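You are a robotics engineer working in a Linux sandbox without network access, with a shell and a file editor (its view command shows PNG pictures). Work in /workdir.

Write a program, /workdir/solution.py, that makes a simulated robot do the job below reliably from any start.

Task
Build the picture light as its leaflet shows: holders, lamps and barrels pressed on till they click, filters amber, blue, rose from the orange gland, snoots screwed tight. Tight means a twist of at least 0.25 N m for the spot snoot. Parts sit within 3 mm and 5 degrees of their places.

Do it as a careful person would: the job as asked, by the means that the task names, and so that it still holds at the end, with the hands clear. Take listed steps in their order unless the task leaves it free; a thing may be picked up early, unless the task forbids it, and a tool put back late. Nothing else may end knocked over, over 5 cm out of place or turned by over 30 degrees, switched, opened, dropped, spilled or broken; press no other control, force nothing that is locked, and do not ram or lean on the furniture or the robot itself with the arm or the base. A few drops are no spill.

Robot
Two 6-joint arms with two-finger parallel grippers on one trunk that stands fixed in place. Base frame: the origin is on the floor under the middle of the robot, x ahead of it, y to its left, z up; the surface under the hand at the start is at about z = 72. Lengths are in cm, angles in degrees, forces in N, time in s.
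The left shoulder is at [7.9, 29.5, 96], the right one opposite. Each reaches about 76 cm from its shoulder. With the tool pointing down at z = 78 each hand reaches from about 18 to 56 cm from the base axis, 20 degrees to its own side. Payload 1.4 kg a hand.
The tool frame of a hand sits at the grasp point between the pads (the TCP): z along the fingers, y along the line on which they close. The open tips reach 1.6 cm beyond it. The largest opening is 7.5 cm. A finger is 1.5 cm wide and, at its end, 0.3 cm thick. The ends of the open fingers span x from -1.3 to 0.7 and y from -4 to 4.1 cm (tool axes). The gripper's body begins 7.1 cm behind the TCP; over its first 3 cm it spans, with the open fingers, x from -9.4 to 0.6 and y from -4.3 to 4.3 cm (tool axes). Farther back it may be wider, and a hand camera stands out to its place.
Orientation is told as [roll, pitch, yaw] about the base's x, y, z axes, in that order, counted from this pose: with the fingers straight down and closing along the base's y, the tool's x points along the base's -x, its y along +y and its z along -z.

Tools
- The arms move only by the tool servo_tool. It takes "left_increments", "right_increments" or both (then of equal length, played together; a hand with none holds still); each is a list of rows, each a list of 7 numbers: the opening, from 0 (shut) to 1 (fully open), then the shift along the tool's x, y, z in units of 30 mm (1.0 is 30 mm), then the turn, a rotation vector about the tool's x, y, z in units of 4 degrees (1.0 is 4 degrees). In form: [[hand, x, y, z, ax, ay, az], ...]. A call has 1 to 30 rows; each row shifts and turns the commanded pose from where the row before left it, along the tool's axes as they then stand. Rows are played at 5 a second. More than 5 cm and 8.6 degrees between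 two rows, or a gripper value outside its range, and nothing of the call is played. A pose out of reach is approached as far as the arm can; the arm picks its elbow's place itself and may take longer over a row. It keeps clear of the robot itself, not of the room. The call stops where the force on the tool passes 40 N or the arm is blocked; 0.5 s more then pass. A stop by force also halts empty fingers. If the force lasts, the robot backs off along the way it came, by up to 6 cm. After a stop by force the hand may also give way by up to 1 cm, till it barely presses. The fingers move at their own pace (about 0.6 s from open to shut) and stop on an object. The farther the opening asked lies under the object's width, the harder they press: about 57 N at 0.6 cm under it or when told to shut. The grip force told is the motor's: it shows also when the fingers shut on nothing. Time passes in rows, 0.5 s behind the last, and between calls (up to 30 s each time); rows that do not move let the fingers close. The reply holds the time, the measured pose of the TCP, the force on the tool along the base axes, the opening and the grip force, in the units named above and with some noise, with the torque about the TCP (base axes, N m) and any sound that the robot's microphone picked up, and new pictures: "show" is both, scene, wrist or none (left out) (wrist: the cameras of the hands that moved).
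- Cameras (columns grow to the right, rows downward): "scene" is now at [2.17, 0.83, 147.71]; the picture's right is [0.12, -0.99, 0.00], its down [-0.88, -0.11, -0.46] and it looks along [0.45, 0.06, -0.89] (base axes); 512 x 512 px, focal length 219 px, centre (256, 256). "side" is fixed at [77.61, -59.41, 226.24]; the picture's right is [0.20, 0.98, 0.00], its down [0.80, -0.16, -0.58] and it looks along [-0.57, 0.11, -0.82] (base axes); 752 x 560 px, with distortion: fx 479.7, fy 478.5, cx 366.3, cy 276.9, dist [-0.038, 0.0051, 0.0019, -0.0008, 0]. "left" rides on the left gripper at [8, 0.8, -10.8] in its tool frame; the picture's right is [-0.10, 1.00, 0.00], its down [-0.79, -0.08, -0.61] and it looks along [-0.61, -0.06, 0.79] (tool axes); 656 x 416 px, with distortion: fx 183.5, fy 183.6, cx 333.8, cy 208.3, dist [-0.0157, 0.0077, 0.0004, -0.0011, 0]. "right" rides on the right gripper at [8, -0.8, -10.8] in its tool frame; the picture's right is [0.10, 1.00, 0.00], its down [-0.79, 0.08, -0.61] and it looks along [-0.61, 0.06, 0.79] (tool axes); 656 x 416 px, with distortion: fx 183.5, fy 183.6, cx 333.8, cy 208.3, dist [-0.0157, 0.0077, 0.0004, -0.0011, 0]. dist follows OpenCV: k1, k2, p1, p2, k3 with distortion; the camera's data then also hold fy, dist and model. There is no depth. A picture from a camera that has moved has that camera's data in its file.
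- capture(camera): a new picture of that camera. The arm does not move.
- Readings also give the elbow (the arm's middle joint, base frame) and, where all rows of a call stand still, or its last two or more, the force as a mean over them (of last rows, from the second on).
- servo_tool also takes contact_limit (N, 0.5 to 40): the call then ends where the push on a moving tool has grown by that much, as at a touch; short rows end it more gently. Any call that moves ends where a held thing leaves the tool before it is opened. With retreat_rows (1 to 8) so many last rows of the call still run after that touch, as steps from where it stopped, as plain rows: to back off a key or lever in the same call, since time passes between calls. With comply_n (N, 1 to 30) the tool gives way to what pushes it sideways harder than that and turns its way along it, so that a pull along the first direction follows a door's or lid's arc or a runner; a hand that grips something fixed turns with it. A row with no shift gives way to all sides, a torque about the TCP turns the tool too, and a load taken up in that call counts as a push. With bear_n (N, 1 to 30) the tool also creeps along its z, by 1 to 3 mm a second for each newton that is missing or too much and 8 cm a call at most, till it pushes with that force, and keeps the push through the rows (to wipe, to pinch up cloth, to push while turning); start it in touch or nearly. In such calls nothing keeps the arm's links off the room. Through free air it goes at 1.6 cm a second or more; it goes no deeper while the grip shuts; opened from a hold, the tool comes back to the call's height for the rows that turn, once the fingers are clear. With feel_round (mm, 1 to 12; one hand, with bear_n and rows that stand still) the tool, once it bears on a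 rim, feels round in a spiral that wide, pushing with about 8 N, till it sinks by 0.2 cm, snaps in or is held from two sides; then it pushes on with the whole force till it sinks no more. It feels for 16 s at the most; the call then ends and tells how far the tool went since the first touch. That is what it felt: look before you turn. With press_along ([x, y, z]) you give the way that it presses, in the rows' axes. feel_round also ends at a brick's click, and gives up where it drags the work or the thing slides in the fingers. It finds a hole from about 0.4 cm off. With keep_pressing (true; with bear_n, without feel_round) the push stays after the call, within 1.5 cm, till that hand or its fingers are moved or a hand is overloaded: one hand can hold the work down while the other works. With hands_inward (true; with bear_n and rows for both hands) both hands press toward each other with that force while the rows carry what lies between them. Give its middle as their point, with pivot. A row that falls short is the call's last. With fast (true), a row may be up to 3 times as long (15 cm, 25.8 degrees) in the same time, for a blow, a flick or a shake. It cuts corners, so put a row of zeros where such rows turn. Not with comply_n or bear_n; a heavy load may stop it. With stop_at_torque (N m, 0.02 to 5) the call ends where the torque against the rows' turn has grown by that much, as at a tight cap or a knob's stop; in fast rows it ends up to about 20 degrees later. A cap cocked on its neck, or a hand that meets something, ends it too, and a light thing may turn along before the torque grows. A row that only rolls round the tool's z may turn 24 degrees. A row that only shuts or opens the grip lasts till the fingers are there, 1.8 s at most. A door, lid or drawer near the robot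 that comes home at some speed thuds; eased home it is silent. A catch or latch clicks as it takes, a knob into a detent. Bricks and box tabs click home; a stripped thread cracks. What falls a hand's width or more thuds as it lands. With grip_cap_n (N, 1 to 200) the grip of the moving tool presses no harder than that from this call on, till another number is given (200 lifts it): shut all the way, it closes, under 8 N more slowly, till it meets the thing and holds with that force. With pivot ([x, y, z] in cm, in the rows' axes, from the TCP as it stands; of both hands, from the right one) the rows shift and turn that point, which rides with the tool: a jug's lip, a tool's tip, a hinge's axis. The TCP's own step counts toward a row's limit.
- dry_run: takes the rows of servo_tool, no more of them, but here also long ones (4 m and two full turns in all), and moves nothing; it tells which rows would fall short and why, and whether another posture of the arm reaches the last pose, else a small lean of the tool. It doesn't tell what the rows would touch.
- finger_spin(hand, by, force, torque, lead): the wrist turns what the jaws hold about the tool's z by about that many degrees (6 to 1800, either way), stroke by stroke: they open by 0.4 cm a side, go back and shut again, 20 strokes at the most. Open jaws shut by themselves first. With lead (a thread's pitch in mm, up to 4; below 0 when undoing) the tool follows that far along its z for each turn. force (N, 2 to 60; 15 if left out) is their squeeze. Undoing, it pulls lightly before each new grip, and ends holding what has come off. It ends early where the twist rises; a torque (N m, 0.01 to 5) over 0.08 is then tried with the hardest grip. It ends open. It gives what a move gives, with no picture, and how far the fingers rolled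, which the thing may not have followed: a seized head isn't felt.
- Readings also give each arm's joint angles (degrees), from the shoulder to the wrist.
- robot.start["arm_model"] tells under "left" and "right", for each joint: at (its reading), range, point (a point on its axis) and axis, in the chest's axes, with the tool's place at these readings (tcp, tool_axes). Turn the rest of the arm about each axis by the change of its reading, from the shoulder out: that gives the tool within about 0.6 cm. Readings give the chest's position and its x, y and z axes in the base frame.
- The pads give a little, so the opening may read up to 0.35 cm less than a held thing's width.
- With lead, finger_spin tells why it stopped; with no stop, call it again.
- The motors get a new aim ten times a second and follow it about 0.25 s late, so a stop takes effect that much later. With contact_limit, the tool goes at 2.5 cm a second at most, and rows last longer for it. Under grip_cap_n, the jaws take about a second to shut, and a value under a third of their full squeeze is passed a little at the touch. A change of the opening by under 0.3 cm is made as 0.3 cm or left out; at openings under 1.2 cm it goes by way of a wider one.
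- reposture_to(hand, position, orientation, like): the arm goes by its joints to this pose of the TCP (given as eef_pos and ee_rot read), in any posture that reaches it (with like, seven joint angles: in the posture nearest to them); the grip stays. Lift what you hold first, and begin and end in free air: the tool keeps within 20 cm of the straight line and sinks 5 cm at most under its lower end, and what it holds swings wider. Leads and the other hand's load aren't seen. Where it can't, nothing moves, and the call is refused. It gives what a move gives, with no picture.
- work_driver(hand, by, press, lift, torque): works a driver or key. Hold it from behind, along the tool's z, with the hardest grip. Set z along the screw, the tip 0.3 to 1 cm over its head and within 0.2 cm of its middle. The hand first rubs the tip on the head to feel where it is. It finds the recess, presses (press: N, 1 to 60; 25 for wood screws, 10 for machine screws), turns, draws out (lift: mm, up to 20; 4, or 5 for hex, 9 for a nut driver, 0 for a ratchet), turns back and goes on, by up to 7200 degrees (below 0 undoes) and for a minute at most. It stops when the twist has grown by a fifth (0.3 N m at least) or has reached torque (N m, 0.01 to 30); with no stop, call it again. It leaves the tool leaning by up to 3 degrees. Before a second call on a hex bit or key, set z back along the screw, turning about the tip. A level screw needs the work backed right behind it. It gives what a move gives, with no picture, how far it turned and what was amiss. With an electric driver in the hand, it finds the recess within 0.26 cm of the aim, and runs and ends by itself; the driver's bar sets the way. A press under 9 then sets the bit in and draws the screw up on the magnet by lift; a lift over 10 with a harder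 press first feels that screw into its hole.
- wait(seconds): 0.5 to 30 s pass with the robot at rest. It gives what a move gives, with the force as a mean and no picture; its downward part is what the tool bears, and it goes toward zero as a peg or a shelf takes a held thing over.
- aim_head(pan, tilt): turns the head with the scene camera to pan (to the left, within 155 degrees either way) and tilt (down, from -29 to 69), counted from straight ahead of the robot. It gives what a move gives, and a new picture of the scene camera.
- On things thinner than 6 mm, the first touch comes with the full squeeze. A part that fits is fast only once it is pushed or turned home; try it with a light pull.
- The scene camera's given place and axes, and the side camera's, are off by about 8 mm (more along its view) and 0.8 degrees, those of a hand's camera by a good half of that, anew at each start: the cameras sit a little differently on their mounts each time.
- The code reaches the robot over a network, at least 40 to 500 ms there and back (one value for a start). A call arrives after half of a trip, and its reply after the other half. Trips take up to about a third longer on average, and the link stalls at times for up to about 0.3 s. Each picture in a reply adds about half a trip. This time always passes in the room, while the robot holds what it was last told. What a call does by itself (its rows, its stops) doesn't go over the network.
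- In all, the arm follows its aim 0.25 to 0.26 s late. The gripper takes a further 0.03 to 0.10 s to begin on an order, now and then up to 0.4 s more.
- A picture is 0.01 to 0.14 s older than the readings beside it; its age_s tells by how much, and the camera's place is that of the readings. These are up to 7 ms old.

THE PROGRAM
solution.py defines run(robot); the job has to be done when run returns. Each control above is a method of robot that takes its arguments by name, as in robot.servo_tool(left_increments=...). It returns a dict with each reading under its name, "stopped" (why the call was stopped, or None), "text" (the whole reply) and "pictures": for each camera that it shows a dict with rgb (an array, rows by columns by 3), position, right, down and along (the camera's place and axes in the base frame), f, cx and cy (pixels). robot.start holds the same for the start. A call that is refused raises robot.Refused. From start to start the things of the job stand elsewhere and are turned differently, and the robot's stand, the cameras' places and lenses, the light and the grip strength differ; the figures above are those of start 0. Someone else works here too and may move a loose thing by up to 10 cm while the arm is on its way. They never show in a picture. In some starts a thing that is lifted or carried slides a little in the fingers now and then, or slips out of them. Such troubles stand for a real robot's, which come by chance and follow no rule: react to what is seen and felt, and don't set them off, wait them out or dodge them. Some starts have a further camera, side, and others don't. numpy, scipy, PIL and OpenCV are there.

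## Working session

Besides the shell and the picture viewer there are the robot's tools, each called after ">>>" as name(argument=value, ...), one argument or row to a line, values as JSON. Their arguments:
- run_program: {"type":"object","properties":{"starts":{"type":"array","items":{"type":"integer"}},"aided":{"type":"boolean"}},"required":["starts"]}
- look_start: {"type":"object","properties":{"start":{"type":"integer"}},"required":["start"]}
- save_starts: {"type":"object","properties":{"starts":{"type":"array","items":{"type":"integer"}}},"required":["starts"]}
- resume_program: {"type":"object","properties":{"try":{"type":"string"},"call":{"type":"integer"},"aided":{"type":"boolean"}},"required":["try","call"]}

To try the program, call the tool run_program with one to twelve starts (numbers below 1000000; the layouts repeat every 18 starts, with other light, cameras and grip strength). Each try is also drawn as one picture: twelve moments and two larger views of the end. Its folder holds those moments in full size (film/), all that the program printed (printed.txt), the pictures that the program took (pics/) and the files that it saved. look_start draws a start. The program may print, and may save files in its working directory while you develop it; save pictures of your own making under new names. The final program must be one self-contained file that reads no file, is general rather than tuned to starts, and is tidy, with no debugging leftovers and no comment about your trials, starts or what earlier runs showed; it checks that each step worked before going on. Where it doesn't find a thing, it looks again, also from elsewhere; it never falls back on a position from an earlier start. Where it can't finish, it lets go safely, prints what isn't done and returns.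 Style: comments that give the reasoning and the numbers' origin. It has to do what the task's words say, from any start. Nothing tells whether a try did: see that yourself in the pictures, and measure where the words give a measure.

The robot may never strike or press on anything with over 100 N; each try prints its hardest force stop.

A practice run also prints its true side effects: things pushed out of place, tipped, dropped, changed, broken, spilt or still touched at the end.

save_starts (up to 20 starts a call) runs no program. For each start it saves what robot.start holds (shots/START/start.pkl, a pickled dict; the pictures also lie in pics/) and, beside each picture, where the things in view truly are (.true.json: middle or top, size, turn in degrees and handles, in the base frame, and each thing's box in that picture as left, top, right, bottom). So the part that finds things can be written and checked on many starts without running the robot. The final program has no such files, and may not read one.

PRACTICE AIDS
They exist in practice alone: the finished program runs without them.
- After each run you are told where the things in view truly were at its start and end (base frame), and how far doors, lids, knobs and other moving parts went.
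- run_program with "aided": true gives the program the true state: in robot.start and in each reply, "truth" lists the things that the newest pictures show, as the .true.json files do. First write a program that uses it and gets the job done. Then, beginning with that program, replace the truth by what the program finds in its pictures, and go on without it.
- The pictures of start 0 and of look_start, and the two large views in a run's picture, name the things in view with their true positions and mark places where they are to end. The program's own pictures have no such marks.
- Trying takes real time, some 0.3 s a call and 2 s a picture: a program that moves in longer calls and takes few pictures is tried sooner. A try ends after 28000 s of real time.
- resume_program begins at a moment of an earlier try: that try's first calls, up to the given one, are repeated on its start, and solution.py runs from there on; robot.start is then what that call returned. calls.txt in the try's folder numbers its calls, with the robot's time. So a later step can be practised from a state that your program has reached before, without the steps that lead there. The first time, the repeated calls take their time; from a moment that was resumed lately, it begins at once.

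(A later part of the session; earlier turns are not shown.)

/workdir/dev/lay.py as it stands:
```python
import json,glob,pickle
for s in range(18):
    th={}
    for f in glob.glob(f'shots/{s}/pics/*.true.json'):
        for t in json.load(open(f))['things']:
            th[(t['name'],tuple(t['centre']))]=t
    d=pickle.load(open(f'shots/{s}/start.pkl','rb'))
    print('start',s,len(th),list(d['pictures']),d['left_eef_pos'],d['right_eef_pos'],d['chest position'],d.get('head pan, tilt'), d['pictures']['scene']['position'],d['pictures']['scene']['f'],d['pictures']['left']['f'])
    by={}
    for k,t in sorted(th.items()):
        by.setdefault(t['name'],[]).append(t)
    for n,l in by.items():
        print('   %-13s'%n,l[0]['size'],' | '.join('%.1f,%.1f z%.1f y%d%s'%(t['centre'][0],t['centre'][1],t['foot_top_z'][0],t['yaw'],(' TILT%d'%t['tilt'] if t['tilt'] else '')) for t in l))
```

```bash
cd /workdir; sed -e 's/for s in range(18)/import sys\nfor s in map(int,sys.argv[1:])/' dev/lay.py > dev/lay2.py; python3 dev/lay2.py 18 36 19 21 | cut -c1-170; python3 - <<'E'
import pickle,numpy as np
from scipy.spatial.transform import Rotation as Rot
np.set_printoptions(precision=3,suppress=True)
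for s in (0,1,5):
  d=pickle.load(open(f'shots/{s}/start.pkl','rb'))
  for side in ('left','right'):
    m=d['arm_model'][side]
    P=np.array(m['point']);A=np.array(m['axis']);at=np.array(m['at'])
    T=np.eye(4);T[:3,:3]=np.array(m['tool_axes']).T;T[:3,3]=m['tcp']
    tgt=np.array([0,0,0,90,90,90,0.])
    M=np.eye(4);PP=[];AA=[]
    for i in range(7):
        PP.append(M[:3,:3]@P[i]+M[:3,3]);AA.append(M[:3,:3]@A[i])
        R=Rot.from_rotvec(A[i]*np.radians(tgt[i]-at[i])).as_matrix()
        X=np.eye(4);X[:3,:3]=R;X[:3,3]=P[i]-R@P[i];M=M@X
    if s<2: print(s,side);print(np.c_[np.array(PP),np.array(AA)]);print((M@T)[:3])
    c=d['pictures'][side]; R=Rot.from_euler('xyz',d[side+'_ee_rot'],degrees=True).as_matrix()@np.diag([-1,1,-1])
    print('cam',R.T@(c['position']-d[side+'_eef_pos']),R.T@c['right'],R.T@c['down'],R.T@c['along'],c['f'],c['cx'],c['cy'],c['dist'])
E
```

```text
start 18 16 ['scene', 'right', 'left', 'side'] [28.45, 17.76, 102.48] [26.69, -6.22, 97.52] [-0.01, -0.0, 96.0] [7.6, 66.1] [  1.7    0.84 147.33] 225.1 183.5
   amber filter  [4.7, 4.7, 1.4] 19.8,2.1 z73.2 y-14
   blue filter   [4.7, 4.7, 1.4] 21.2,-6.7 z73.2 y89
   ceiling bar   [34.8, 6.8, 2.6] 34.9,5.8 z73.2 y-89
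   lamp holder   [5.2, 5.0, 6.0] 22.2,-23.4 z73.2 y-104 | 40.8,-38.0 z70.5 y178 TILT68 | 45.6,-9.6 z73.2 y-64
   rose filter   [4.7, 4.7, 1.4] 45.9,1.7 z73.2 y-91
   spot barrel   [5.0, 5.0, 5.0] 18.5,-14.4 z73.2 y82 | 35.8,-20.0 z73.2 y172 | 46.1,-23.7 z73.2 y-113
   spot lamp     [3.5, 3.5, 3.5] 21.7,16.5 z73.2 y169 | 25.7,22.6 z73.2 y7 | 47.1,29.6 z73.2 y62
   spot snoot    [5.7, 5.7, 3.6] 19.5,43.2 z73.2 y11 | 36.0,36.7 z73.2 y105 | 46.1,18.2 z73.2 y43
start 36 16 ['scene', 'right', 'left', 'side'] [29.72, 15.21, 98.77] [31.51, -10.45, 95.56] [0.0, 0.02, 96.01] None [ 47.47 152.91 217.93] 661.3 183.5
   amber filter  [4.7, 4.7, 1.4] 19.8,2.1 z73.2 y-14
   blue filter   [4.7, 4.7, 1.4] 21.2,-6.7 z73.2 y89
   ceiling bar   [34.8, 6.8, 2.6] 34.9,5.8 z73.2 y-89
   lamp holder   [5.2, 5.0, 6.0] 22.2,-23.4 z73.2 y-104 | 40.8,-38.0 z70.5 y178 TILT68 | 45.6,-9.6 z73.2 y-64
   rose filter   [4.7, 4.7, 1.4] 45.9,1.7 z73.2 y-91
   spot barrel   [5.0, 5.0, 5.0] 18.5,-14.5 z73.2 y82 | 35.8,-20.1 z73.2 y172 | 46.1,-23.7 z73.2 y-113
   spot lamp     [3.5, 3.5, 3.5] 21.7,16.5 z73.2 y169 | 25.7,22.6 z73.2 y7 | 47.1,29.6 z73.2 y62
   spot snoot    [5.7, 5.7, 3.6] 19.5,43.2 z73.2 y11 | 36.0,36.7 z73.2 y105 | 46.1,18.2 z73.2 y43
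start 19 16 ['scene', 'right', 'left', 'side'] [28.05, 18.01, 101.19] [25.73, -8.44, 101.4] [0.02, 0.01, 96.0] None [ 76.19  12.26 218.59] 331.2 183.5
   amber filter  [4.7, 4.7, 1.4] 37.4,-14.3 z73.2 y-2
   blue filter   [4.7, 4.7, 1.4] 31.4,-2.6 z73.2 y70
   ceiling bar   [34.8, 6.8, 2.6] 46.3,7.6 z73.2 y95
   lamp holder   [5.2, 5.0, 6.0] 28.7,-24.7 z73.2 y-20 | 46.1,-36.0 z73.2 y164 | 47.2,-25.0 z73.1 y-117 TILT2
   rose filter   [4.7, 4.7, 1.4] 24.3,5.0 z73.2 y133
   spot barrel   [5.0, 5.0, 5.0] 28.7,-12.9 z73.2 y116 | 35.9,7.1 z73.2 y119 | 48.6,-14.0 z73.2 y3
   spot lamp     [3.5, 3.5, 3.5] 24.2,20.2 z73.2 y-142 | 30.9,45.7 z70.8 y-180 TILT68 | 36.9,25.9 z73.2 y-144
   spot snoot    [5.7, 5.7, 3.6] 24.5,37.9 z73.2 y-171 | 38.6,40.5 z73.2 y180 | 51.2,40.7 z73.2 y-45
start 21 16 ['scene', 'right', 'left', 'side'] [33.13, 21.36, 95.42] [34.21, -49.57, 95.57] [-0.0, 0.0, 96.0] None [ 116.15 -109.75  188.35] 282.3 183.5
   amber filter  [4.7, 4.7, 1.4] 37.9,-1.9 z73.2 y17
   blue filter   [4.7, 4.7, 1.4] 60.7,-14.2 z73.2 y167
   ceiling bar   [34.8, 6.8, 2.6] 50.0,0.9 z73.2 y-91
   lamp holder   [5.2, 5.0, 6.0] 39.0,-18.2 z73.2 y-12 | 42.1,-27.0 z71.7 y6 TILT68 | 60.8,-44.9 z71.9 y-84 TILT92
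   rose filter   [4.7, 4.7, 1.4] 39.8,16.3 z73.2 y-142
   spot barrel   [5.0, 5.0, 5.0] 37.1,5.4 z73.2 y-11 | 46.2,-21.0 z73.2 y88 | 54.6,-24.9 z73.2 y-118
   spot lamp     [3.5, 3.5, 3.5] 32.5,13.1 z73.2 y18 | 51.0,21.5 z71.7 y21 TILT68 | 62.8,14.5 z73.2 y-168
   spot snoot    [5.7, 5.7, 3.6] 37.8,37.1 z73.2 y-169 | 50.5,41.4 z72.0 y87 TILT19 | 59.1,35.1 z73.2 y-66
0 left
[[ 6.    30.    -4.09   0.     0.    -1.   ]
 [ 8.001 30.001  0.    -0.     1.     0.   ]
 [ 8.001 30.001  0.     0.     0.     0.   ]
 [ 8.001 29.994 26.399 -0.     1.     0.   ]
 [32.505 29.997 32.401 -0.     1.    -0.   ]
 [36.452 30.002 24.999  1.     0.    -0.   ]
 [32.502 30.001 21.471 -0.     0.     1.   ]]
[[-1.    -0.     0.    28.1  ]
 [-0.     1.    -0.    29.996]
 [ 0.    -0.    -1.     8.374]]
cam [  7.958   0.792 -10.735] [-0.098  0.995 -0.   ] [-0.787 -0.077 -0.612] [-0.609 -0.06   0.791] 183.5 333.8 208.3 [-0.016  0.008  0.    -0.001  0.   ]
0 right
[[  6.    -30.     -4.09    0.      0.      1.   ]
 [  7.995 -29.997  -0.     -0.      1.      0.   ]
 [  7.995 -29.997  -0.      0.      0.      0.   ]
 [  7.997 -29.999  26.398  -0.      1.      0.   ]
 [ 32.497 -29.997  32.399  -0.      1.     -0.   ]
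 [ 36.453 -29.998  25.007  -1.      0.     -0.   ]
 [ 32.504 -29.999  21.468   0.      0.     -1.   ]]
[[ -1.      0.      0.     28.105]
 [  0.      1.      0.    -30.005]
 [ -0.     -0.     -1.      8.368]]
cam [  7.939  -0.836 -10.707] [0.095 0.996 0.001] [-0.788  0.076 -0.611] [-0.609  0.057  0.791] 183.5 333.8 208.3 [-0.016  0.008  0.    -0.001  0.   ]
1 left
[[ 6.    30.    -4.09   0.     0.    -1.   ]
 [ 7.995 30.     0.     0.     1.     0.   ]
 [ 7.995 30.     0.     0.     0.     0.   ]
 [ 7.995 29.996 26.404  0.     1.     0.   ]
 [32.497 29.998 32.402  0.     1.    -0.   ]
 [36.454 29.998 25.004  1.    -0.    -0.   ]
 [32.493 30.    21.472 -0.     0.     1.   ]]
[[-1.     0.     0.    28.103]
 [ 0.     1.    -0.    29.999]
 [-0.    -0.    -1.     8.371]]
cam [  8.055   0.828 -10.694] [-0.098  0.995  0.001] [-0.786 -0.077 -0.613] [-0.61  -0.061  0.79 ] 183.5 333.8 208.3 [-0.016  0.008  0.    -0.001  0.   ]
1 right
[[  6.    -30.     -4.09    0.      0.      1.   ]
 [  8.001 -29.995   0.     -0.      1.      0.   ]
 [  8.001 -29.995   0.      0.      0.      0.   ]
 [  8.002 -29.998  26.403  -0.      1.      0.   ]
 [ 32.509 -29.995  32.402  -0.      1.     -0.   ]
 [ 36.45  -30.     25.004  -1.     -0.      0.   ]
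 [ 32.503 -30.002  21.472  -0.      0.     -1.   ]]
[[ -1.     -0.     -0.     28.094]
 [ -0.      1.      0.    -30.003]
 [  0.      0.     -1.      8.376]]
cam [  7.968  -0.83  -10.703] [0.097 0.995 0.001] [-0.786  0.078 -0.613] [-0.611  0.059  0.79 ] 183.5 333.8 208.3 [-0.016  0.008  0.    -0.001  0.   ]
cam [  8.      0.761 -10.744] [-0.097  0.995 -0.001] [-0.786 -0.077 -0.613] [-0.61  -0.058  0.79 ] 183.5 333.8 208.3 [-0.016  0.008  0.    -0.001  0.   ]
cam [  7.997  -0.706 -10.696] [ 0.099  0.995 -0.001] [-0.787  0.077 -0.613] [-0.61   0.061  0.79 ] 183.5 333.8 208.3 [-0.016  0.008  0.    -0.001  0.   ]
```

```bash
cd /workdir; cat > dev/kin.py <<'E'
import numpy as np
from scipy.spatial.transform import Rotation as Rot
R0=np.diag([-1.,1,-1])
def rpy(r): return Rot.from_euler('xyz',r,degrees=True).as_matrix()@R0
def to_rpy(R): return Rot.from_matrix(R@R0).as_euler('xyz',degrees=True)
def rot(v): return Rot.from_rotvec(v).as_matrix()
def TT(R,p):
    T=np.eye(4);T[:3,:3]=R;T[:3,3]=p;return T
HOME=np.array([0,0,90,90,90,0.])
def chain(side):
    s=1 if side=='left' else -1
    P=np.array([[6,30*s,91.9],[8,30*s,96],[8,30*s,122.4],[32.5,30*s,128.4],[32.5,30*s,121],[32.5,30*s,117.47]])
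    A=np.array([[0,0,-s],[0,1,0],[0,1,0],[0,1,0],[s,0,0],[0,0,s]],float)
    return P,A,TT(R0,[28.1,30*s,104.37])
def fk(side,q,frames=False):
    P,A,T=chain(side);M=np.eye(4);F=[]
    for p,a,d in zip(P,A,np.radians(np.array(q)-HOME)):
        F.append((M[:3,:3]@p+M[:3,3],M[:3,:3]@a))
        R=rot(a*d);M=M@TT(R,p-R@p)
    return (M@T,F) if frames else M@T
LO=np.array([-148,-88,2,-88,2,-118.]);HI=np.array([173,118,175,88,178,118.])
def ik(side,R,p):
    s=1 if side=='left' else -1
    z=R[:,2]; W=p-4.4*R[:,0]-16.63*z
    d=W-np.array([6,30*s,96]); az=np.arctan2(d[1],d[0]); u=np.array([np.cos(az),np.sin(az),0]); v=np.array([-u[1],u[0],0])
    zu,zv,zw=z@u,z@v,z[2]
    pit=np.arctan2(-zu,-zw)
    q5=np.arcsin(np.clip(zv,-1,1))
    M=rot([0,0,az])@rot([0,pit,0])@rot([q5,0,0])
    X=M.T@R@R0; q6=np.arctan2(X[1,0],X[0,0])
    r=d@u-2+7.4*np.sin(pit); h=d[2]+7.4*np.cos(pit)
    L1=26.4;L2=np.hypot(24.5,6);b=np.arctan2(6,24.5)
    c=(r*r+h*h-L1*L1-L2*L2)/(2*L1*L2)
    if abs(c)>1: return None
    e=np.arccos(c); q2=np.arctan2(r,h)-np.arctan2(L2*np.sin(e),L1+L2*np.cos(e)); q3=e+b
    q=np.degrees([-s*az,q2,q3,np.pi+pit-q2-q3,np.pi/2+s*q5,s*q6])
    return q
def margin(side,R,p):
    q=ik(side,R,np.array(p,float))
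    return -99 if q is None else min((q-LO).min(),(HI-q).min())
if __name__=='__main__':
    np.set_printoptions(precision=2,suppress=True)
    print(ik('right',rpy([0.6,-48.6,-0.2]),np.array([44.92,-14.59,99.6])),'27.5, 1.8, 0.0, 109.4, 23.5, 109.8, 19.1')
    print(ik('left',rpy([0.1,1.6,0.3]),np.array([29.86,35.06,99.26])),'-10.0, 4.6, 0.0, 97.2, 79.7, 90.4, -9.7')
    print(fk('right',[27.5,1.8,109.4,23.5,109.8,19.1]))
    # radial reach against lean and roll
    for z in (76,80,86,90):
      for roll in (0,60,90,110):
        out=[]
        for lean in (0,5,10,15,20,30,40,50):
            R=rot([0,-np.radians(lean),0])@rot([0,0,np.radians(roll)])@R0
            rs=[r for r in np.arange(5,80,.5) if margin('left',R,[6+r,30,z])>3]
            out.append('%4.1f-%4.1f'%(min(rs),max(rs)) if rs else '    -    ')
        print(z,'roll %3d'%roll,' '.join(out))
E
python3 dev/kin.py
```

```text
[ 27.48   1.77 109.48  23.41 109.83  19.06] 27.5, 1.8, 0.0, 109.4, 23.5, 109.8, 19.1
[-9.98  4.68 97.15 79.72 90.37 -9.68] -10.0, 4.6, 0.0, 97.2, 79.7, 90.4, -9.7
[[ -0.66  -0.     0.75  44.91]
 [  0.     1.     0.01 -14.57]
 [ -0.75   0.01  -0.66  99.61]
 [  0.     0.     0.     1.  ]]
76 roll   0  7.0-49.0  9.0-51.0 11.0-53.0 13.0-55.0 15.5-57.5 20.0-61.5 24.0-65.5 27.5-69.0
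76 roll  60  8.5-51.0 10.5-53.0 12.5-55.0 14.5-57.0 17.0-59.5 21.5-63.5 25.5-67.0  6.0-70.0
76 roll  90 10.5-53.0 12.5-55.0 14.5-57.0 17.0-59.5 19.0-61.5 23.5-65.0 26.5-68.5  6.5-71.5
76 roll 110 12.0-54.5 14.0-56.5 16.5-59.0 18.5-61.0 20.5-63.0 24.5-66.5 27.5-70.0  8.0-72.5
80 roll   0  5.0-48.5  5.0-50.5  7.0-52.5  9.5-54.5 12.0-57.0 17.5-61.0 22.5-65.0 27.0-69.0
80 roll  60  5.0-50.5  6.5-52.5  9.0-54.5 11.5-56.5 14.0-59.0 19.5-63.0 24.5-67.0  6.0-70.0
80 roll  90  6.5-52.5  8.5-54.5 11.5-57.0 14.0-59.0 16.5-61.0 22.0-65.0 26.5-68.5  6.5-71.5
80 roll 110  8.0-54.0 10.5-56.0 13.5-58.5 16.0-60.5 18.5-62.5 24.0-66.5 28.0-70.0  8.0-72.5
86 roll   0  5.0-46.5  5.0-49.0  5.0-51.0  5.0-53.5  5.0-55.5  7.0-60.0 11.5-64.0 22.0-68.0
86 roll  60  5.0-48.5  5.0-51.0  5.0-53.5  5.0-55.5  5.0-57.5  5.0-62.0  5.0-66.0  6.0-69.5
86 roll  90  5.0-51.0  5.0-53.5  5.0-55.5  5.0-57.5  5.0-60.0  5.0-64.0  5.0-68.0  6.5-71.5
86 roll 110  5.0-52.5  5.0-55.0  5.0-57.0  5.0-59.5  5.0-61.5  5.0-65.5  6.0-69.5  8.0-72.5
90 roll   0  5.0-44.5  5.0-47.5  5.0-50.0  5.0-52.0  5.0-54.0  5.0-58.5  9.5-63.0 14.5-67.5
90 roll  60  5.0-46.5  5.0-49.5  5.0-52.0  5.0-54.0  5.0-56.5  7.0-61.0  9.0-65.0 11.0-69.0
90 roll  90  5.0-48.5  5.0-51.5  5.0-54.0  5.0-56.5  5.5-58.5  7.5-63.0  9.5-67.0 10.0-70.5
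90 roll 110  5.0-50.5  5.0-53.5  5.0-56.0  6.0-58.0  7.0-60.5  9.0-64.5 10.0-68.5  8.0-72.0
```

```bash
cd /workdir; cat > dev/base1.py <<'E'
import pickle, os, time
np.set_printoptions(precision=2,suppress=True,linewidth=200)
LOG=[]
def save(): pickle.dump(LOG,open('log.pkl','wb'))
class World:
    def __init__(w,robot):
        w.r=robot; w.last=robot.start; w.L=Arm(w,'left'); w.R=Arm(w,'right'); LOG.append(dict(fn='start',kw={},rep=dict(robot.start),cmd={}))
    def call(w,fn,tag=None,**kw):
        w.last=getattr(w.r,fn)(**kw)
        LOG.append(dict(fn=fn,kw=kw,rep=dict(w.last),tag=tag,cmd={a.side:(a.p.copy(),a.R.copy(),a.g) for a in (w.L,w.R)}))
        return w.last
class Arm:
    def __init__(s,w,side):
        s.w=w; s.side=side; s.p,s.R=s.read(); s.g=w.last[side+'_width']/7.5 if w.last[side+'_grip_force']<3 else 0.
        s.g=min(s.g,1.)
    def read(s):
        return np.array(s.w.last[s.side+'_eef_pos'],float), rpy(s.w.last[s.side+'_ee_rot'])
    def rows(s,p,R,g,step=3.0,astep=7.0,hold=0):
        rv=Rot.from_matrix(s.R.T@R).as_rotvec()
        n=int(max(1,np.ceil(np.linalg.norm(p-s.p)/step),np.ceil(np.degrees(np.linalg.norm(rv))/astep)))
        rows=[];Rc=s.R
        for i in range(n):
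            rows.append([g,*(Rc.T@(p-s.p)/n/3),*(np.degrees(rv)/n/4)])
            Rc=Rc@Rot.from_rotvec(rv/n).as_matrix()
        rows+=[[g,0,0,0,0,0,0]]*hold
        return [[float(x) for x in r] for r in rows]
    def go(s,p=None,R=None,g=None,step=3.0,astep=7.0,hold=0,show='none',tag=None,**kw):
        p=s.p if p is None else np.array(p,float); R=s.R if R is None else R; g=s.g if g is None else g
        rows=s.rows(p,R,g,step,astep,hold)
        s.p,s.R,s.g=p,R,g
        while rows:
            c,rows=rows[:30],rows[30:]
            r=s.w.call('servo_tool',tag=tag,**{s.side+'_increments':c},show=show if not rows else 'none',**kw)
            if r['stopped']: print('STOP',r['stopped']); break
        s.rep(tag)
        return r
    def rep(s,tag=''):
        q,Q=s.read(); r=s.w.last
        a=ik(s.side,s.R,s.p); b=ik(s.side,Q,q)
        print(len(LOG)-1,tag or '',s.side[0],'cmd',s.p,np.round(to_rpy(s.R),1),'err',q-s.p,'dq',None if a is None or b is None else b-a,'F',r[s.side+'_contact_force'],'w',r[s.side+'_width'],r[s.side+'_grip_force'],'t',r['time_s'])
        for l in r['text'].split('\n'):
            if not l.startswith(('left','right','chest','head','time_s')): print('    |',l)
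    def goq(s,q,**kw):
        T=fk(s.side,q); return s.go(T[:3,3],T[:3,:3],**kw)
    def settle(s,p,R,n=3):
        for i in range(n):
            q,Q=s.read()
            s.go(s.p+(p-q),R@Q.T@s.R,hold=1)
def down(side,p,lean=0,yaw=0):
    az=np.arctan2(p[1]-(30 if side=='left' else -30),p[0]-6)
    v=np.array([-np.sin(az),np.cos(az),0])
    return rot(-np.radians(lean)*v)@rot([0,0,np.radians(yaw)])@R0
def run(robot):
    w=World(robot)
    try: main(w,w.L,w.R)
    finally: save()
E
cat > dev/mk.sh <<'E'
#!/bin/bash
# experiment build: kin + base1 + stdin
(sed '/^if __name__/,$d' /workdir/dev/kin.py; cat /workdir/dev/base1.py; cat) > /workdir/solution.py
E
chmod +x dev/mk.sh; dev/mk.sh <<'E'
def main(w,L,R):
    L.go([25,45,100],rpy([0,0,0]))
    R.go([40,-10,88],rpy([0,0,0]),hold=2)
    for i in range(4):
        w.call('wait',seconds=1.0); R.rep('wait')
    q0=ik('right',R.R,R.p)
    for j in range(6):
        for d in (0.5,1,1.5,2,3,2,1.5,1,0.5,0,-0.5,-1,-2,-3,0):
            q=q0.copy(); q[j]+=d
            R.goq(q,hold=1,tag='j%d %+.1f'%(j,d))
    rng=np.random.default_rng(0)
    for A,O in ((R,L),(L,R)):
        s=1 if A is L else -1
        O.go([25,-45*s,100],rpy([0,0,0]))
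        n=0
        while n<30:
            p=np.array([rng.uniform(30,50),s*rng.uniform(-15,35),rng.uniform(84,96)])
            Q=down(A.side,p,rng.uniform(-10,30),rng.uniform(-70,70))
            if margin(A.side,Q,p)<8: continue
            n+=1
            A.go(p,Q,hold=2,show='wrist',tag='cal')
        A.go([25,45*s,100],rpy([0,0,0]))
    # is the bar loose?
    Q=rpy([0,0,91])
    R.go([34.9,0.8,90],Q,hold=1); R.go([34.9,0.8,79],Q,hold=1); R.settle(np.array([34.9,0.8,79]),Q)
    R.go(hold=1,show='wrist')
    R.go(R.p+[0,0,-3.5],step=0.5,hold=2,show='wrist',contact_limit=15)
    R.go(g=0.5,hold=4,show='wrist')
    R.go(R.p+[0,0,3],step=0.5,hold=4,show='both')
    R.go(R.p+[0,0,-3],step=0.5,hold=2)
    R.go(g=1,hold=4); R.go(R.p+[0,0,10])
E
```

```text
(no output)
```

>>> run_program(
  starts=[0],
  aided=true,
)

```text
start 0: the program ran to its end; ended at 316 s after 172 calls; force stops 0; side effects: none; picture: runs/005_start0/film.png
truly, at the start (base frame, cm): ceiling bar middle [34.9, 5.8, 74.5], turned -89.0 degrees; amber filter middle [19.8, 2.1, 73.9], turned -14.0 degrees; blue filter middle [21.2, -6.7, 73.9], turned 89.0 degrees; rose filter middle [45.9, 1.7, 73.9], turned -91.0 degrees; lamp holder middle [22.2, -23.4, 76.2], turned -104.0 degrees; spot lamp middle [47.1, 29.6, 75.0], turned 62.0 degrees; spot barrel middle [18.5, -14.5, 75.7], turned 82.0 degrees; spot snoot middle [19.5, 43.2, 75.0], turned 11.0 degrees; lamp holder middle [45.6, -9.6, 76.2], turned -64.0 degrees; spot lamp middle [25.7, 22.6, 75.0], turned 7.0 degrees; spot barrel middle [35.8, -20.1, 75.7], turned 172.0 degrees; spot snoot middle [46.1, 18.2, 75.0], turned 43.0 degrees; lamp holder middle [40.8, -38.0, 73.9], turned 178.0 degrees;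 spot lamp middle [21.7, 16.5, 75.0], turned 169.0 degrees; spot barrel middle [46.1, -23.7, 75.7], turned -113.0 degrees; spot snoot middle [36.0, 36.7, 75.0], turned 105.0 degrees
truly, at the end (base frame, cm): ceiling bar middle [34.8, 5.8, 74.5], turned -89.0 degrees; amber filter middle [19.8, 2.1, 73.9], turned -14.0 degrees; blue filter middle [21.2, -6.7, 73.9], turned 89.0 degrees; rose filter middle [45.9, 1.7, 73.9], turned -91.0 degrees; lamp holder middle [22.2, -23.4, 76.2], turned -104.0 degrees; spot lamp middle [47.1, 29.6, 75.0], turned 62.0 degrees; spot barrel middle [18.5, -14.5, 75.7], turned 82.0 degrees; spot snoot middle [19.5, 43.2, 75.0], turned 11.0 degrees; lamp holder middle [42.0, -15.5, 75.1], turned -69.0 degrees; spot lamp middle [25.7, 22.6, 75.0], turned 7.0 degrees; spot barrel middle [35.8, -20.1, 75.7], turned 172.0 degrees; spot snoot middle [46.1, 18.2, 75.0], turned 43.0 degrees; lamp holder middle [40.8, -38.0, 73.9], turned 178.0 degrees; spot lamp middle [21.7, 16.5, 75.0], turned 169.0 degrees; spot barrel middle [46.0, -23.7, 75.7], turned -113.0 degrees; spot snoot middle [36.0, 36.7, 75.0], turned 105.0 degrees
 -7.  -14.4] err [ 0.4  -0.18 -0.26] dq [-0.38  0.88 -0.47 -0.71 -0.66  0.96] F [2.5, 0.8, -0.4] w 7.5 0.1 t 281.0
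157 cal l cmd [34.04 31.9  85.14] [ -4.7   8.6 -25.1] err [-0.2  -0.35 -0.07] dq [ 0.34 -0.87  1.25 -0.99 -0.46  0.63] F [-3.8, -1.1, 0.6] w 7.5 0.0 t 283.0
158 cal l cmd [49.17 20.83 95.77] [-12.8  -2.3  67.9] err [-0.36  0.17 -0.02] dq [-0.47 -1.    1.67 -0.79 -0.82 -0.54] F [-4.5, 1.6, -1.2] w 7.5 0.1 t 286.9
159 cal l cmd [46.74 23.91 94.66] [  3.1 -14.9 -20.5] err [-0.01  0.09 -0.65] dq [-0.51  1.06 -0.2   0.16 -0.77  0.75] F [6.3, -0.6, 1.7] w 7.5 0.1 t 290.6
160  l cmd [ 25.  45. 100.] [0. 0. 0.] err [ 0.65 -0.08 -0.54] dq [ 0.16  0.68  0.38 -1.57 -0.89  1.36] F [2.1, 0.9, 0.3] w 7.5 0.1 t 293.6
161  r cmd [34.9  0.8 90. ] [ 0.  0. 91.] err [-0.06 -0.18  0.43] dq [-0.45 -1.53  1.44 -0.84 -0.77  0.66] F [-5.4, -6.1, -2.3] w 7.5 0.1 t 297.6
162  r cmd [34.9  0.8 79. ] [ 0.  0. 91.] err [-0.05  0.06  1.02] dq [-0.23 -1.42 -0.03  0.88 -0.73  0.57] F [0.6, 0.8, 2.0] w 7.5 0.1 t 299.2
163  r cmd [34.95  0.74 77.98] [-0.2  0.9 91.8] err [-0.03  0.03  0.91] dq [-0.39 -1.27 -0.06  0.89 -1.03  0.6 ] F [-0.7, -0.6, 1.2] w 7.5 0.0 t 300.2
164  r cmd [34.93  0.77 78.09] [-0.5  1.  92. ] err [0.08 0.02 0.83] dq [-0.56 -1.06 -0.27  0.88 -1.17  0.43] F [-0.7, -0.2, 1.8] w 7.5 0.1 t 301.3
165  r cmd [34.82  0.78 78.17] [-0.6  1.1 92. ] err [0.18 0.01 0.75] dq [-0.67 -0.87 -0.45  0.85 -1.17  0.32] F [-0.3, -1.4, 0.7] w 7.5 0.1 t 302.3
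166  r cmd [34.82  0.78 78.17] [-0.6  1.1 92. ] err [0.17 0.01 0.74] dq [-0.65 -0.88 -0.39  0.82 -1.17  0.24] F [-0.2, -0.6, 1.6] w 7.5 0.0 t 303.5
167  r cmd [34.82  0.78 74.67] [-0.6  1.1 92. ] err [0.34 0.35 1.24] dq [-0.36 -1.31 -0.87  1.19 -0.7   0.33] F [0.0, 0.2, 0.6] w 7.5 0.0 t 306.0
168  r cmd [34.82  0.78 74.67] [-0.6  1.1 92. ] err [0.32 0.36 1.23] dq [-0.33 -1.32 -0.82  1.16 -0.7   0.26] F [1.8, 1.9, 4.8] w 6.95 57.4 t 307.9
169  r cmd [34.82  0.78 77.67] [-0.6  1.1 92. ] err [ 0.28  0.23 -1.65] dq [-0.4   1.88  0.35 -2.94 -0.72  0.19] F [2.3, 2.6, -6.6] w 6.95 57.1 t 310.6
170  r cmd [34.82  0.78 74.67] [-0.6  1.1 92. ] err [0.33 0.36 1.22] dq [-0.34 -1.3  -0.84  1.15 -0.7   0.25] F [1.5, 1.3, 5.3] w 6.95 57.1 t 313.0
171  r cmd [34.82  0.78 74.67] [-0.6  1.1 92. ] err [0.33 0.33 1.12] dq [-0.38 -1.31 -0.58  0.83 -0.76  0.21] F [0.3, 0.5, 2.6] w 7.5 0.0 t 314.9
172  r cmd [34.82  0.78 84.67] [-0.6  1.1 92. ] err [ 0.31 -0.09 -1.17] dq [-0.51  0.93  1.01 -2.07 -0.34 -0.32] F [0.8, -0.7, -0.9] w 7.5 0.0 t 316.3
```

```bash
cd /workdir; head -97 runs/005_start0/printed.txt | sed -E 's/cmd .* err/err/' | cut -c1-140
```

```text
1  l err [-0.03 -0.25 -0.17] dq [ 0.51 -1.04  1.37 -1.21  0.52  2.01] F [-2.5, -3.0, -1.9] w 7.5 0.2 t 2.4
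2  r err [-0.67  0.02  0.36] dq [ 0.26 -0.97  0.91  0.68 -0.33  0.85] F [-5.7, -2.5, -0.2] w 7.5 0.0 t 4.9
3 wait r err [-0.65  0.02  0.36] dq [ 0.24 -0.93  0.84  0.71 -0.33  0.84] F [-4.9, -1.7, -0.7] w 7.5 0.0 t 6.5
4 wait r err [-0.63  0.02  0.37] dq [ 0.25 -0.98  0.89  0.63 -0.29  0.85] F [-4.6, -3.0, -1.1] w 7.5 0.1 t 8.2
5 wait r err [-0.61  0.01  0.38] dq [ 0.22 -0.96  0.82  0.67 -0.28  0.82] F [-5.4, -2.7, -0.6] w 7.5 0.1 t 9.8
6 wait r err [-0.6   0.01  0.38] dq [ 0.22 -0.94  0.78  0.68 -0.28  0.82] F [-4.5, -2.2, -0.3] w 7.5 0.1 t 11.4
7 j0 +0.5 r err [-0.47 -0.19  0.39] dq [-0.13 -0.95  0.78  0.65 -0.37  0.57] F [-4.2, -2.8, -0.9] w 7.5 0.1 t 12.5
8 j0 +1.0 r err [-0.35 -0.38  0.39] dq [-0.47 -0.93  0.75  0.66 -0.37  0.63] F [-3.8, -2.9, -1.8] w 7.5 0.0 t 13.5
9 j0 +1.5 r err [-0.33 -0.33  0.39] dq [-0.39 -0.94  0.75  0.59 -0.32  0.61] F [-3.5, -3.7, -0.9] w 7.5 0.1 t 14.5
10 j0 +2.0 r err [-0.27 -0.29  0.4 ] dq [-0.4  -0.91  0.65  0.51 -0.36  0.6 ] F [-2.5, -1.5, -0.4] w 7.5 0.1 t 15.6
11 j0 +3.0 r err [-0.35 -0.19  0.41] dq [-0.14 -0.97  0.71  0.47 -0.23  0.56] F [-3.5, -2.3, 0.1] w 7.5 0.1 t 16.6
12 j0 +2.0 r err [-0.42  0.11  0.39] dq [ 0.24 -0.9   0.63  0.31 -0.36  0.44] F [-3.8, -0.7, 0.1] w 7.5 0.0 t 17.6
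13 j0 +1.5 r err [-0.49  0.17  0.38] dq [ 0.41 -0.92  0.69  0.32 -0.27  0.41] F [-4.4, -1.4, -0.2] w 7.5 0.1 t 18.8
14 j0 +1.0 r err [-0.37  0.03  0.37] dq [ 0.1  -0.89  0.65  0.27 -0.36  0.4 ] F [-4.1, -2.1, 0.3] w 7.5 0.1 t 19.8
15 j0 +0.5 r err [-0.48  0.2   0.37] dq [ 0.44 -0.87  0.62  0.33 -0.27  0.44] F [-4.0, -1.9, -0.5] w 7.5 0.1 t 20.8
16 j0 +0.0 r err [-0.47  0.21  0.37] dq [ 0.43 -0.84  0.58  0.35 -0.27  0.43] F [-4.6, -0.9, -0.4] w 7.5 0.1 t 21.9
17 j0 -0.5 r err [-0.39  0.09  0.38] dq [ 0.19 -0.89  0.63  0.29 -0.36  0.39] F [-3.1, -1.0, 0.2] w 7.5 0.1 t 22.9
18 j0 -1.0 r err [-0.45  0.21  0.37] dq [ 0.43 -0.92  0.69  0.23 -0.22  0.43] F [-4.6, -1.3, -0.6] w 7.5 0.0 t 23.9
19 j0 -2.0 r err [-0.4   0.09  0.36] dq [ 0.19 -1.01  0.85  0.1  -0.31  0.49] F [-2.1, -1.0, 0.0] w 7.5 0.1 t 25.0
20 j0 -3.0 r err [-0.42  0.2   0.35] dq [ 0.38 -0.88  0.67  0.21 -0.22  0.38] F [-3.5, -1.3, -1.0] w 7.5 0.0 t 26.0
21 j0 +0.0 r err [-0.17 -0.22  0.35] dq [-0.35 -0.88  0.67  0.16 -0.31  0.45] F [-2.5, -0.2, -0.3] w 7.5 0.0 t 27.1
22 j1 +0.5 r err [-0.13 -0.19  0.62] dq [-0.32 -1.26  0.63  0.22 -0.27  0.48] F [-4.0, -3.6, -0.4] w 7.5 0.1 t 28.1
23 j1 +1.0 r err [-0.16 -0.2   0.54] dq [-0.32 -1.15  0.65  0.25 -0.29  0.47] F [-4.2, -2.5, 0.3] w 7.5 0.0 t 29.1
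24 j1 +1.5 r err [-0.1  -0.14  0.81] dq [-0.27 -1.6   0.71  0.15 -0.29  0.42] F [-2.8, -1.5, -0.2] w 7.5 0.1 t 30.2
25 j1 +2.0 r err [-0.1  -0.15  0.63] dq [-0.28 -1.22  0.54  0.24 -0.26  0.41] F [-2.6, -0.5, 0.9] w 7.5 0.0 t 31.2
26 j1 +3.0 r err [-0.03 -0.09  0.79] dq [-0.26 -1.47  0.53  0.17 -0.28  0.42] F [-3.7, -1.8, 0.5] w 7.5 0.1 t 32.2
27 j1 +2.0 r err [-0.19 -0.17  0.12] dq [-0.27 -0.38  0.46  0.24 -0.32  0.41] F [-0.8, -0.2, 0.2] w 7.5 0.1 t 33.3
28 j1 +1.5 r err [-0.25 -0.21 -0.19] dq [-0.26  0.04  0.54  0.15 -0.28  0.42] F [-0.6, -0.2, -0.3] w 7.5 0.1 t 34.3
29 j1 +1.0 r err [-0.34 -0.25 -0.5 ] dq [-0.24  0.62  0.39  0.36 -0.24  0.43] F [-0.6, -1.2, -1.1] w 7.5 0.0 t 35.3
30 j1 +0.5 r err [-0.39 -0.29 -0.79] dq [-0.27  1.    0.49  0.24 -0.28  0.41] F [0.6, 0.4, -0.2] w 7.5 0.1 t 36.4
31 j1 +0.0 r err [-0.44 -0.32 -1.1 ] dq [-0.28  1.51  0.43  0.29 -0.28  0.4 ] F [0.5, 0.0, -2.1] w 7.5 0.0 t 37.4
32 j1 -0.5 r err [-0.42 -0.29 -1.13] dq [-0.23  1.54  0.43  0.23 -0.22  0.45] F [2.4, 0.4, -1.1] w 7.5 0.1 t 38.5
33 j1 -1.0 r err [-0.4  -0.28 -1.14] dq [-0.25  1.49  0.52  0.1  -0.25  0.45] F [2.5, 1.8, -1.7] w 7.5 0.0 t 39.7
34 j1 -2.0 r err [-0.31 -0.24 -0.84] dq [-0.26  1.05  0.45  0.13 -0.26  0.44] F [2.8, 0.8, -0.2] w 7.5 0.0 t 40.7
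35 j1 -3.0 r err [-0.34 -0.25 -1.09] dq [-0.24  1.38  0.51  0.07 -0.24  0.45] F [1.9, 0.2, -0.7] w 7.5 0.1 t 41.8
36 j1 +0.0 r err [-0.03 -0.09  0.72] dq [-0.25 -1.38  0.51  0.05 -0.25  0.45] F [-2.8, -1.4, -0.1] w 7.5 0.2 t 42.8
37 j2 +0.5 r err [0.18 0.04 0.89] dq [-0.22 -1.37  0.03  0.03 -0.25  0.38] F [1.1, 0.6, 1.0] w 7.5 0.0 t 43.8
38 j2 +1.0 r err [0.39 0.13 1.04] dq [-0.21 -1.29 -0.53  0.14 -0.21  0.38] F [0.4, 0.3, 2.1] w 7.5 0.1 t 44.9
39 j2 +1.5 r err [0.35 0.16 1.03] dq [-0.18 -1.31 -0.47  0.14 -0.27  0.42] F [-0.2, -0.3, 2.2] w 7.5 0.0 t 45.9
40 j2 +2.0 r err [0.46 0.18 1.04] dq [-0.22 -1.23 -0.67  0.12 -0.23  0.38] F [-0.1, -0.1, 1.8] w 7.5 0.1 t 46.9
41 j2 +3.0 r err [0.39 0.15 0.99] dq [-0.23 -1.29 -0.48  0.1  -0.25  0.37] F [1.5, -0.3, 1.3] w 7.5 0.0 t 48.0
42 j2 +2.0 r err [-0.08 -0.09  0.63] dq [-0.23 -1.23  0.49  0.16 -0.3   0.36] F [-2.1, -1.5, 0.5] w 7.5 0.1 t 49.0
43 j2 +1.5 r err [-0.31 -0.18  0.4 ] dq [-0.16 -1.12  0.95  0.14 -0.21  0.43] F [-4.7, -2.9, -0.6] w 7.5 0.1 t 50.0
44 j2 +1.0 r err [-0.46 -0.27  0.29] dq [-0.19 -1.11  1.26  0.19 -0.26  0.41] F [-5.6, -2.7, -0.7] w 7.5 0.2 t 51.1
45 j2 +0.5 r err [-0.23 -0.15  0.43] dq [-0.22 -1.01  0.69  0.22 -0.32  0.38] F [-4.4, -2.3, -1.4] w 7.5 0.0 t 52.1
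46 j2 +0.0 r err [-0.4  -0.27  0.26] dq [-0.22 -1.09  1.26  0.05 -0.23  0.38] F [-2.1, -1.5, -0.1] w 7.5 0.0 t 53.2
47 j2 -0.5 r err [-0.3  -0.2   0.34] dq [-0.23 -1.07  1.01  0.05 -0.3   0.37] F [-3.6, -2.1, -0.7] w 7.5 0.0 t 54.2
48 j2 -1.0 r err [-0.5  -0.3   0.16] dq [-0.22 -1.    1.39  0.11 -0.3   0.38] F [-5.2, -3.0, -0.6] w 7.5 0.0 t 55.2
49 j2 -2.0 r err [-0.43 -0.29  0.17] dq [-0.19 -0.93  1.22  0.15 -0.19  0.4 ] F [-3.6, -1.7, -0.5] w 7.5 0.0 t 56.3
50 j2 -3.0 r err [-0.24 -0.16  0.35] dq [-0.16 -0.93  0.76  0.13 -0.2   0.41] F [-4.6, -2.2, -1.0] w 7.5 0.1 t 57.4
51 j2 +0.0 r err [0.52 0.22 1.02] dq [-0.18 -0.98 -0.97  0.15 -0.18  0.41] F [0.9, -0.3, 0.8] w 7.5 0.0 t 58.4
52 j3 +0.5 r err [0.5  0.23 0.83] dq [-0.2  -1.05 -0.42 -0.42 -0.28  0.4 ] F [0.8, 1.7, 1.0] w 7.5 0.1 t 59.4
53 j3 +1.0 r err [0.63 0.29 0.75] dq [-0.19 -1.04 -0.34 -0.88 -0.24  0.41] F [1.2, 0.5, 0.5] w 7.5 0.0 t 60.5
54 j3 +1.5 r err [0.5  0.2  0.61] dq [-0.22 -0.96 -0.1  -0.8  -0.26  0.38] F [0.8, -0.6, 1.7] w 7.5 0.1 t 61.5
55 j3 +2.0 r err [0.5  0.24 0.59] dq [-0.18 -0.95 -0.09 -0.87 -0.27  0.32] F [0.7, 0.2, 1.4] w 7.5 0.0 t 62.5
56 j3 +3.0 r err [0.46 0.21 0.57] dq [-0.19 -1.04  0.06 -0.91 -0.25  0.4 ] F [0.2, -0.4, 1.7] w 7.5 0.0 t 63.6
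57 j3 +2.0 r err [0.07 0.03 0.65] dq [-0.16 -1.06  0.12  0.06 -0.25  0.34] F [1.3, -0.2, 2.1] w 7.5 0.1 t 64.6
58 j3 +1.5 r err [-0.1  -0.09  0.68] dq [-0.21 -0.97  0.02  0.66 -0.3   0.38] F [-1.1, -0.9, 1.6] w 7.5 0.1 t 65.7
59 j3 +1.0 r err [-0.15 -0.11  0.68] dq [-0.16 -0.98  0.04  0.74 -0.2   0.34] F [-1.4, 0.5, 0.8] w 7.5 0.0 t 66.7
60 j3 +0.5 r err [0.06 0.01 0.64] dq [-0.16 -0.95  0.01  0.21 -0.22  0.34] F [1.2, 0.3, 1.3] w 7.5 0.1 t 67.8
61 j3 +0.0 r err [-0.03 -0.03  0.68] dq [-0.14 -0.9  -0.13  0.57 -0.21  0.36] F [-0.4, -1.2, 1.0] w 7.5 0.0 t 68.9
62 j3 -0.5 r err [-0.17 -0.1   0.67] dq [-0.12 -0.84 -0.16  0.95 -0.17  0.38] F [-2.2, -1.7, 0.7] w 7.5 0.0 t 69.9
63 j3 -1.0 r err [-0.03 -0.04  0.65] dq [-0.17 -0.94  0.    0.45 -0.24  0.33] F [0.6, 0.8, 1.6] w 7.5 0.0 t 70.9
64 j3 -2.0 r err [-0.09 -0.09  0.65] dq [-0.2  -0.91 -0.01  0.63 -0.26  0.38] F [-0.3, 0.4, 0.3] w 7.5 0.1 t 71.9
65 j3 -3.0 r err [-0.19 -0.14  0.66] dq [-0.17 -0.95  0.06  0.84 -0.2   0.39] F [-0.4, -1.1, 1.1] w 7.5 0.0 t 73.0
66 j3 +0.0 r err [0.42 0.24 0.55] dq [-0.11 -0.89 -0.02 -0.8  -0.23  0.39] F [-1.0, -0.9, 0.2] w 7.5 0.0 t 74.0
67 j4 +0.5 r err [0.26 0.27 0.57] dq [-0.14 -0.91  0.04 -0.57 -0.65  0.36] F [0.9, 0.5, 1.0] w 7.5 0.0 t 75.1
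68 j4 +1.0 r err [0.27 0.29 0.56] dq [-0.14 -0.87 -0.01 -0.54 -0.7   0.35] F [-1.4, 0.5, 0.6] w 7.5 0.0 t 76.1
69 j4 +1.5 r err [0.3  0.23 0.56] dq [-0.22 -0.81 -0.09 -0.46 -0.66  0.37] F [-0.7, -0.4, 1.1] w 7.5 0.1 t 77.2
70 j4 +2.0 r err [0.25 0.25 0.53] dq [-0.15 -0.82 -0.02 -0.47 -0.63  0.34] F [-1.5, -0.7, 0.9] w 7.5 0.1 t 78.2
71 j4 +3.0 r err [0.24 0.25 0.55] dq [-0.14 -0.78 -0.13 -0.33 -0.65  0.36] F [-2.2, -0.2, 1.0] w 7.5 0.0 t 79.2
72 j4 +2.0 r err [ 0.35 -0.    0.53] dq [-0.16 -0.87  0.02 -0.44  0.27  0.34] F [-1.1, 0.3, 0.8] w 7.5 0.0 t 80.2
73 j4 +1.5 r err [ 0.4  -0.09  0.51] dq [-0.1  -0.87  0.03 -0.45  0.77  0.4 ] F [-1.0, 0.2, 1.4] w 7.5 0.1 t 81.3
74 j4 +1.0 r err [ 0.4  -0.12  0.49] dq [-0.11 -0.91  0.13 -0.52  0.82  0.38] F [-0.6, 0.2, 1.0] w 7.5 0.1 t 82.3
75 j4 +0.5 r err [ 0.42 -0.13  0.49] dq [-0.17 -0.83  0.01 -0.45  0.74  0.32] F [0.6, 0.3, 0.7] w 7.5 0.0 t 83.3
76 j4 +0.0 r err [ 0.41 -0.12  0.46] dq [-0.1  -0.8   0.01 -0.45  0.88  0.4 ] F [-0.4, -0.2, 1.3] w 7.5 0.2 t 84.4
77 j4 -0.5 r err [ 0.41 -0.14  0.47] dq [-0.13 -0.89  0.12 -0.53  0.84  0.36] F [-0.6, 0.1, 0.5] w 7.5 0.0 t 85.4
78 j4 -1.0 r err [ 0.38 -0.12  0.45] dq [-0.12 -0.87  0.15 -0.54  0.76  0.37] F [0.1, -0.5, 0.8] w 7.5 0.1 t 86.5
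79 j4 -2.0 r err [ 0.39 -0.12  0.46] dq [-0.09 -0.89  0.14 -0.53  0.87  0.32] F [1.0, -1.4, 0.0] w 7.5 0.1 t 87.5
80 j4 -3.0 r err [ 0.28 -0.17  0.43] dq [-0.11 -0.81  0.12 -0.26  0.78  0.31] F [-3.0, -1.4, 0.2] w 7.5 0.1 t 88.6
81 j4 +0.0 r err [0.14 0.18 0.51] dq [-0.13 -0.89  0.18 -0.38 -0.56  0.37] F [-0.1, -1.0, 0.9] w 7.5 0.1 t 89.6
82 j5 +0.5 r err [0.14 0.09 0.5 ] dq [-0.12 -0.84  0.13 -0.28 -0.38 -0.12] F [-3.0, -1.7, 0.5] w 7.5 0.0 t 90.6
83 j5 +1.0 r err [0.16 0.05 0.5 ] dq [-0.18 -0.86  0.16 -0.34 -0.47 -0.58] F [0.0, -0.6, 1.0] w 7.5 0.0 t 91.7
84 j5 +1.5 r err [0.14 0.07 0.49] dq [-0.1  -0.83  0.13 -0.3  -0.37 -0.5 ] F [-0.5, -1.1, 0.5] w 7.5 0.2 t 92.7
85 j5 +2.0 r err [0.17 0.03 0.49] dq [-0.18 -0.72 -0.03 -0.16 -0.41 -0.68] F [-2.3, -1.2, 0.8] w 7.5 0.1 t 93.7
86 j5 +3.0 r err [0.12 0.07 0.5 ] dq [-0.09 -0.77  0.02 -0.17 -0.4  -0.69] F [-1.7, -2.1, -0.7] w 7.5 0.1 t 94.8
87 j5 +2.0 r err [0.17 0.14 0.5 ] dq [-0.15 -0.84  0.13 -0.34 -0.43  0.35] F [0.9, -0.1, 0.9] w 7.5 0.0 t 95.8
88 j5 +1.5 r err [0.12 0.16 0.49] dq [-0.06 -0.74 -0.01 -0.12 -0.31  0.64] F [-3.4, -2.8, -0.4] w 7.5 0.0 t 96.8
89 j5 +1.0 r err [0.15 0.18 0.49] dq [-0.11 -0.72 -0.04 -0.16 -0.4   0.79] F [-0.9, 0.1, 1.4] w 7.5 0.0 t 97.9
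90 j5 +0.5 r err [0.12 0.17 0.47] dq [-0.09 -0.75  0.06 -0.17 -0.32  1.01] F [-2.7, -1.4, 0.4] w 7.5 0.0 t 98.9
91 j5 +0.0 r err [0.12 0.18 0.46] dq [-0.09 -0.73  0.05 -0.18 -0.33  1.01] F [-2.2, -0.7, 0.9] w 7.5 0.2 t 100.0
92 j5 -0.5 r err [0.06 0.14 0.46] dq [-0.08 -0.64 -0.06  0.07 -0.34  0.72] F [-2.8, -1.9, -1.3] w 7.5 0.0 t 101.0
93 j5 -1.0 r err [0.09 0.15 0.46] dq [-0.11 -0.71  0.04 -0.09 -0.39  0.79] F [0.4, -0.1, 1.0] w 7.5 0.0 t 102.0
94 j5 -2.0 r err [0.09 0.09 0.46] dq [-0.16 -0.75  0.1  -0.11 -0.41  0.54] F [0.5, 0.4, 0.8] w 7.5 0.1 t 103.0
95 j5 -3.0 r err [0.07 0.12 0.47] dq [-0.14 -0.75  0.08 -0.08 -0.42  0.66] F [0.7, 0.0, 0.7] w 7.5 0.1 t 104.1
96 j5 +0.0 r err [ 0.09 -0.05  0.46] dq [-0.2  -0.78  0.15 -0.13 -0.4  -1.  ] F [0.1, -0.5, 0.9] w 7.5 0.1 t 105.1
97  l err [0.02 0.09 0.  ] dq [-0.04 -0.39  0.33 -0.55  0.21  0.16] F [-0.3, -1.5, 0.4] w 7.5 0.1 t 105.9
```

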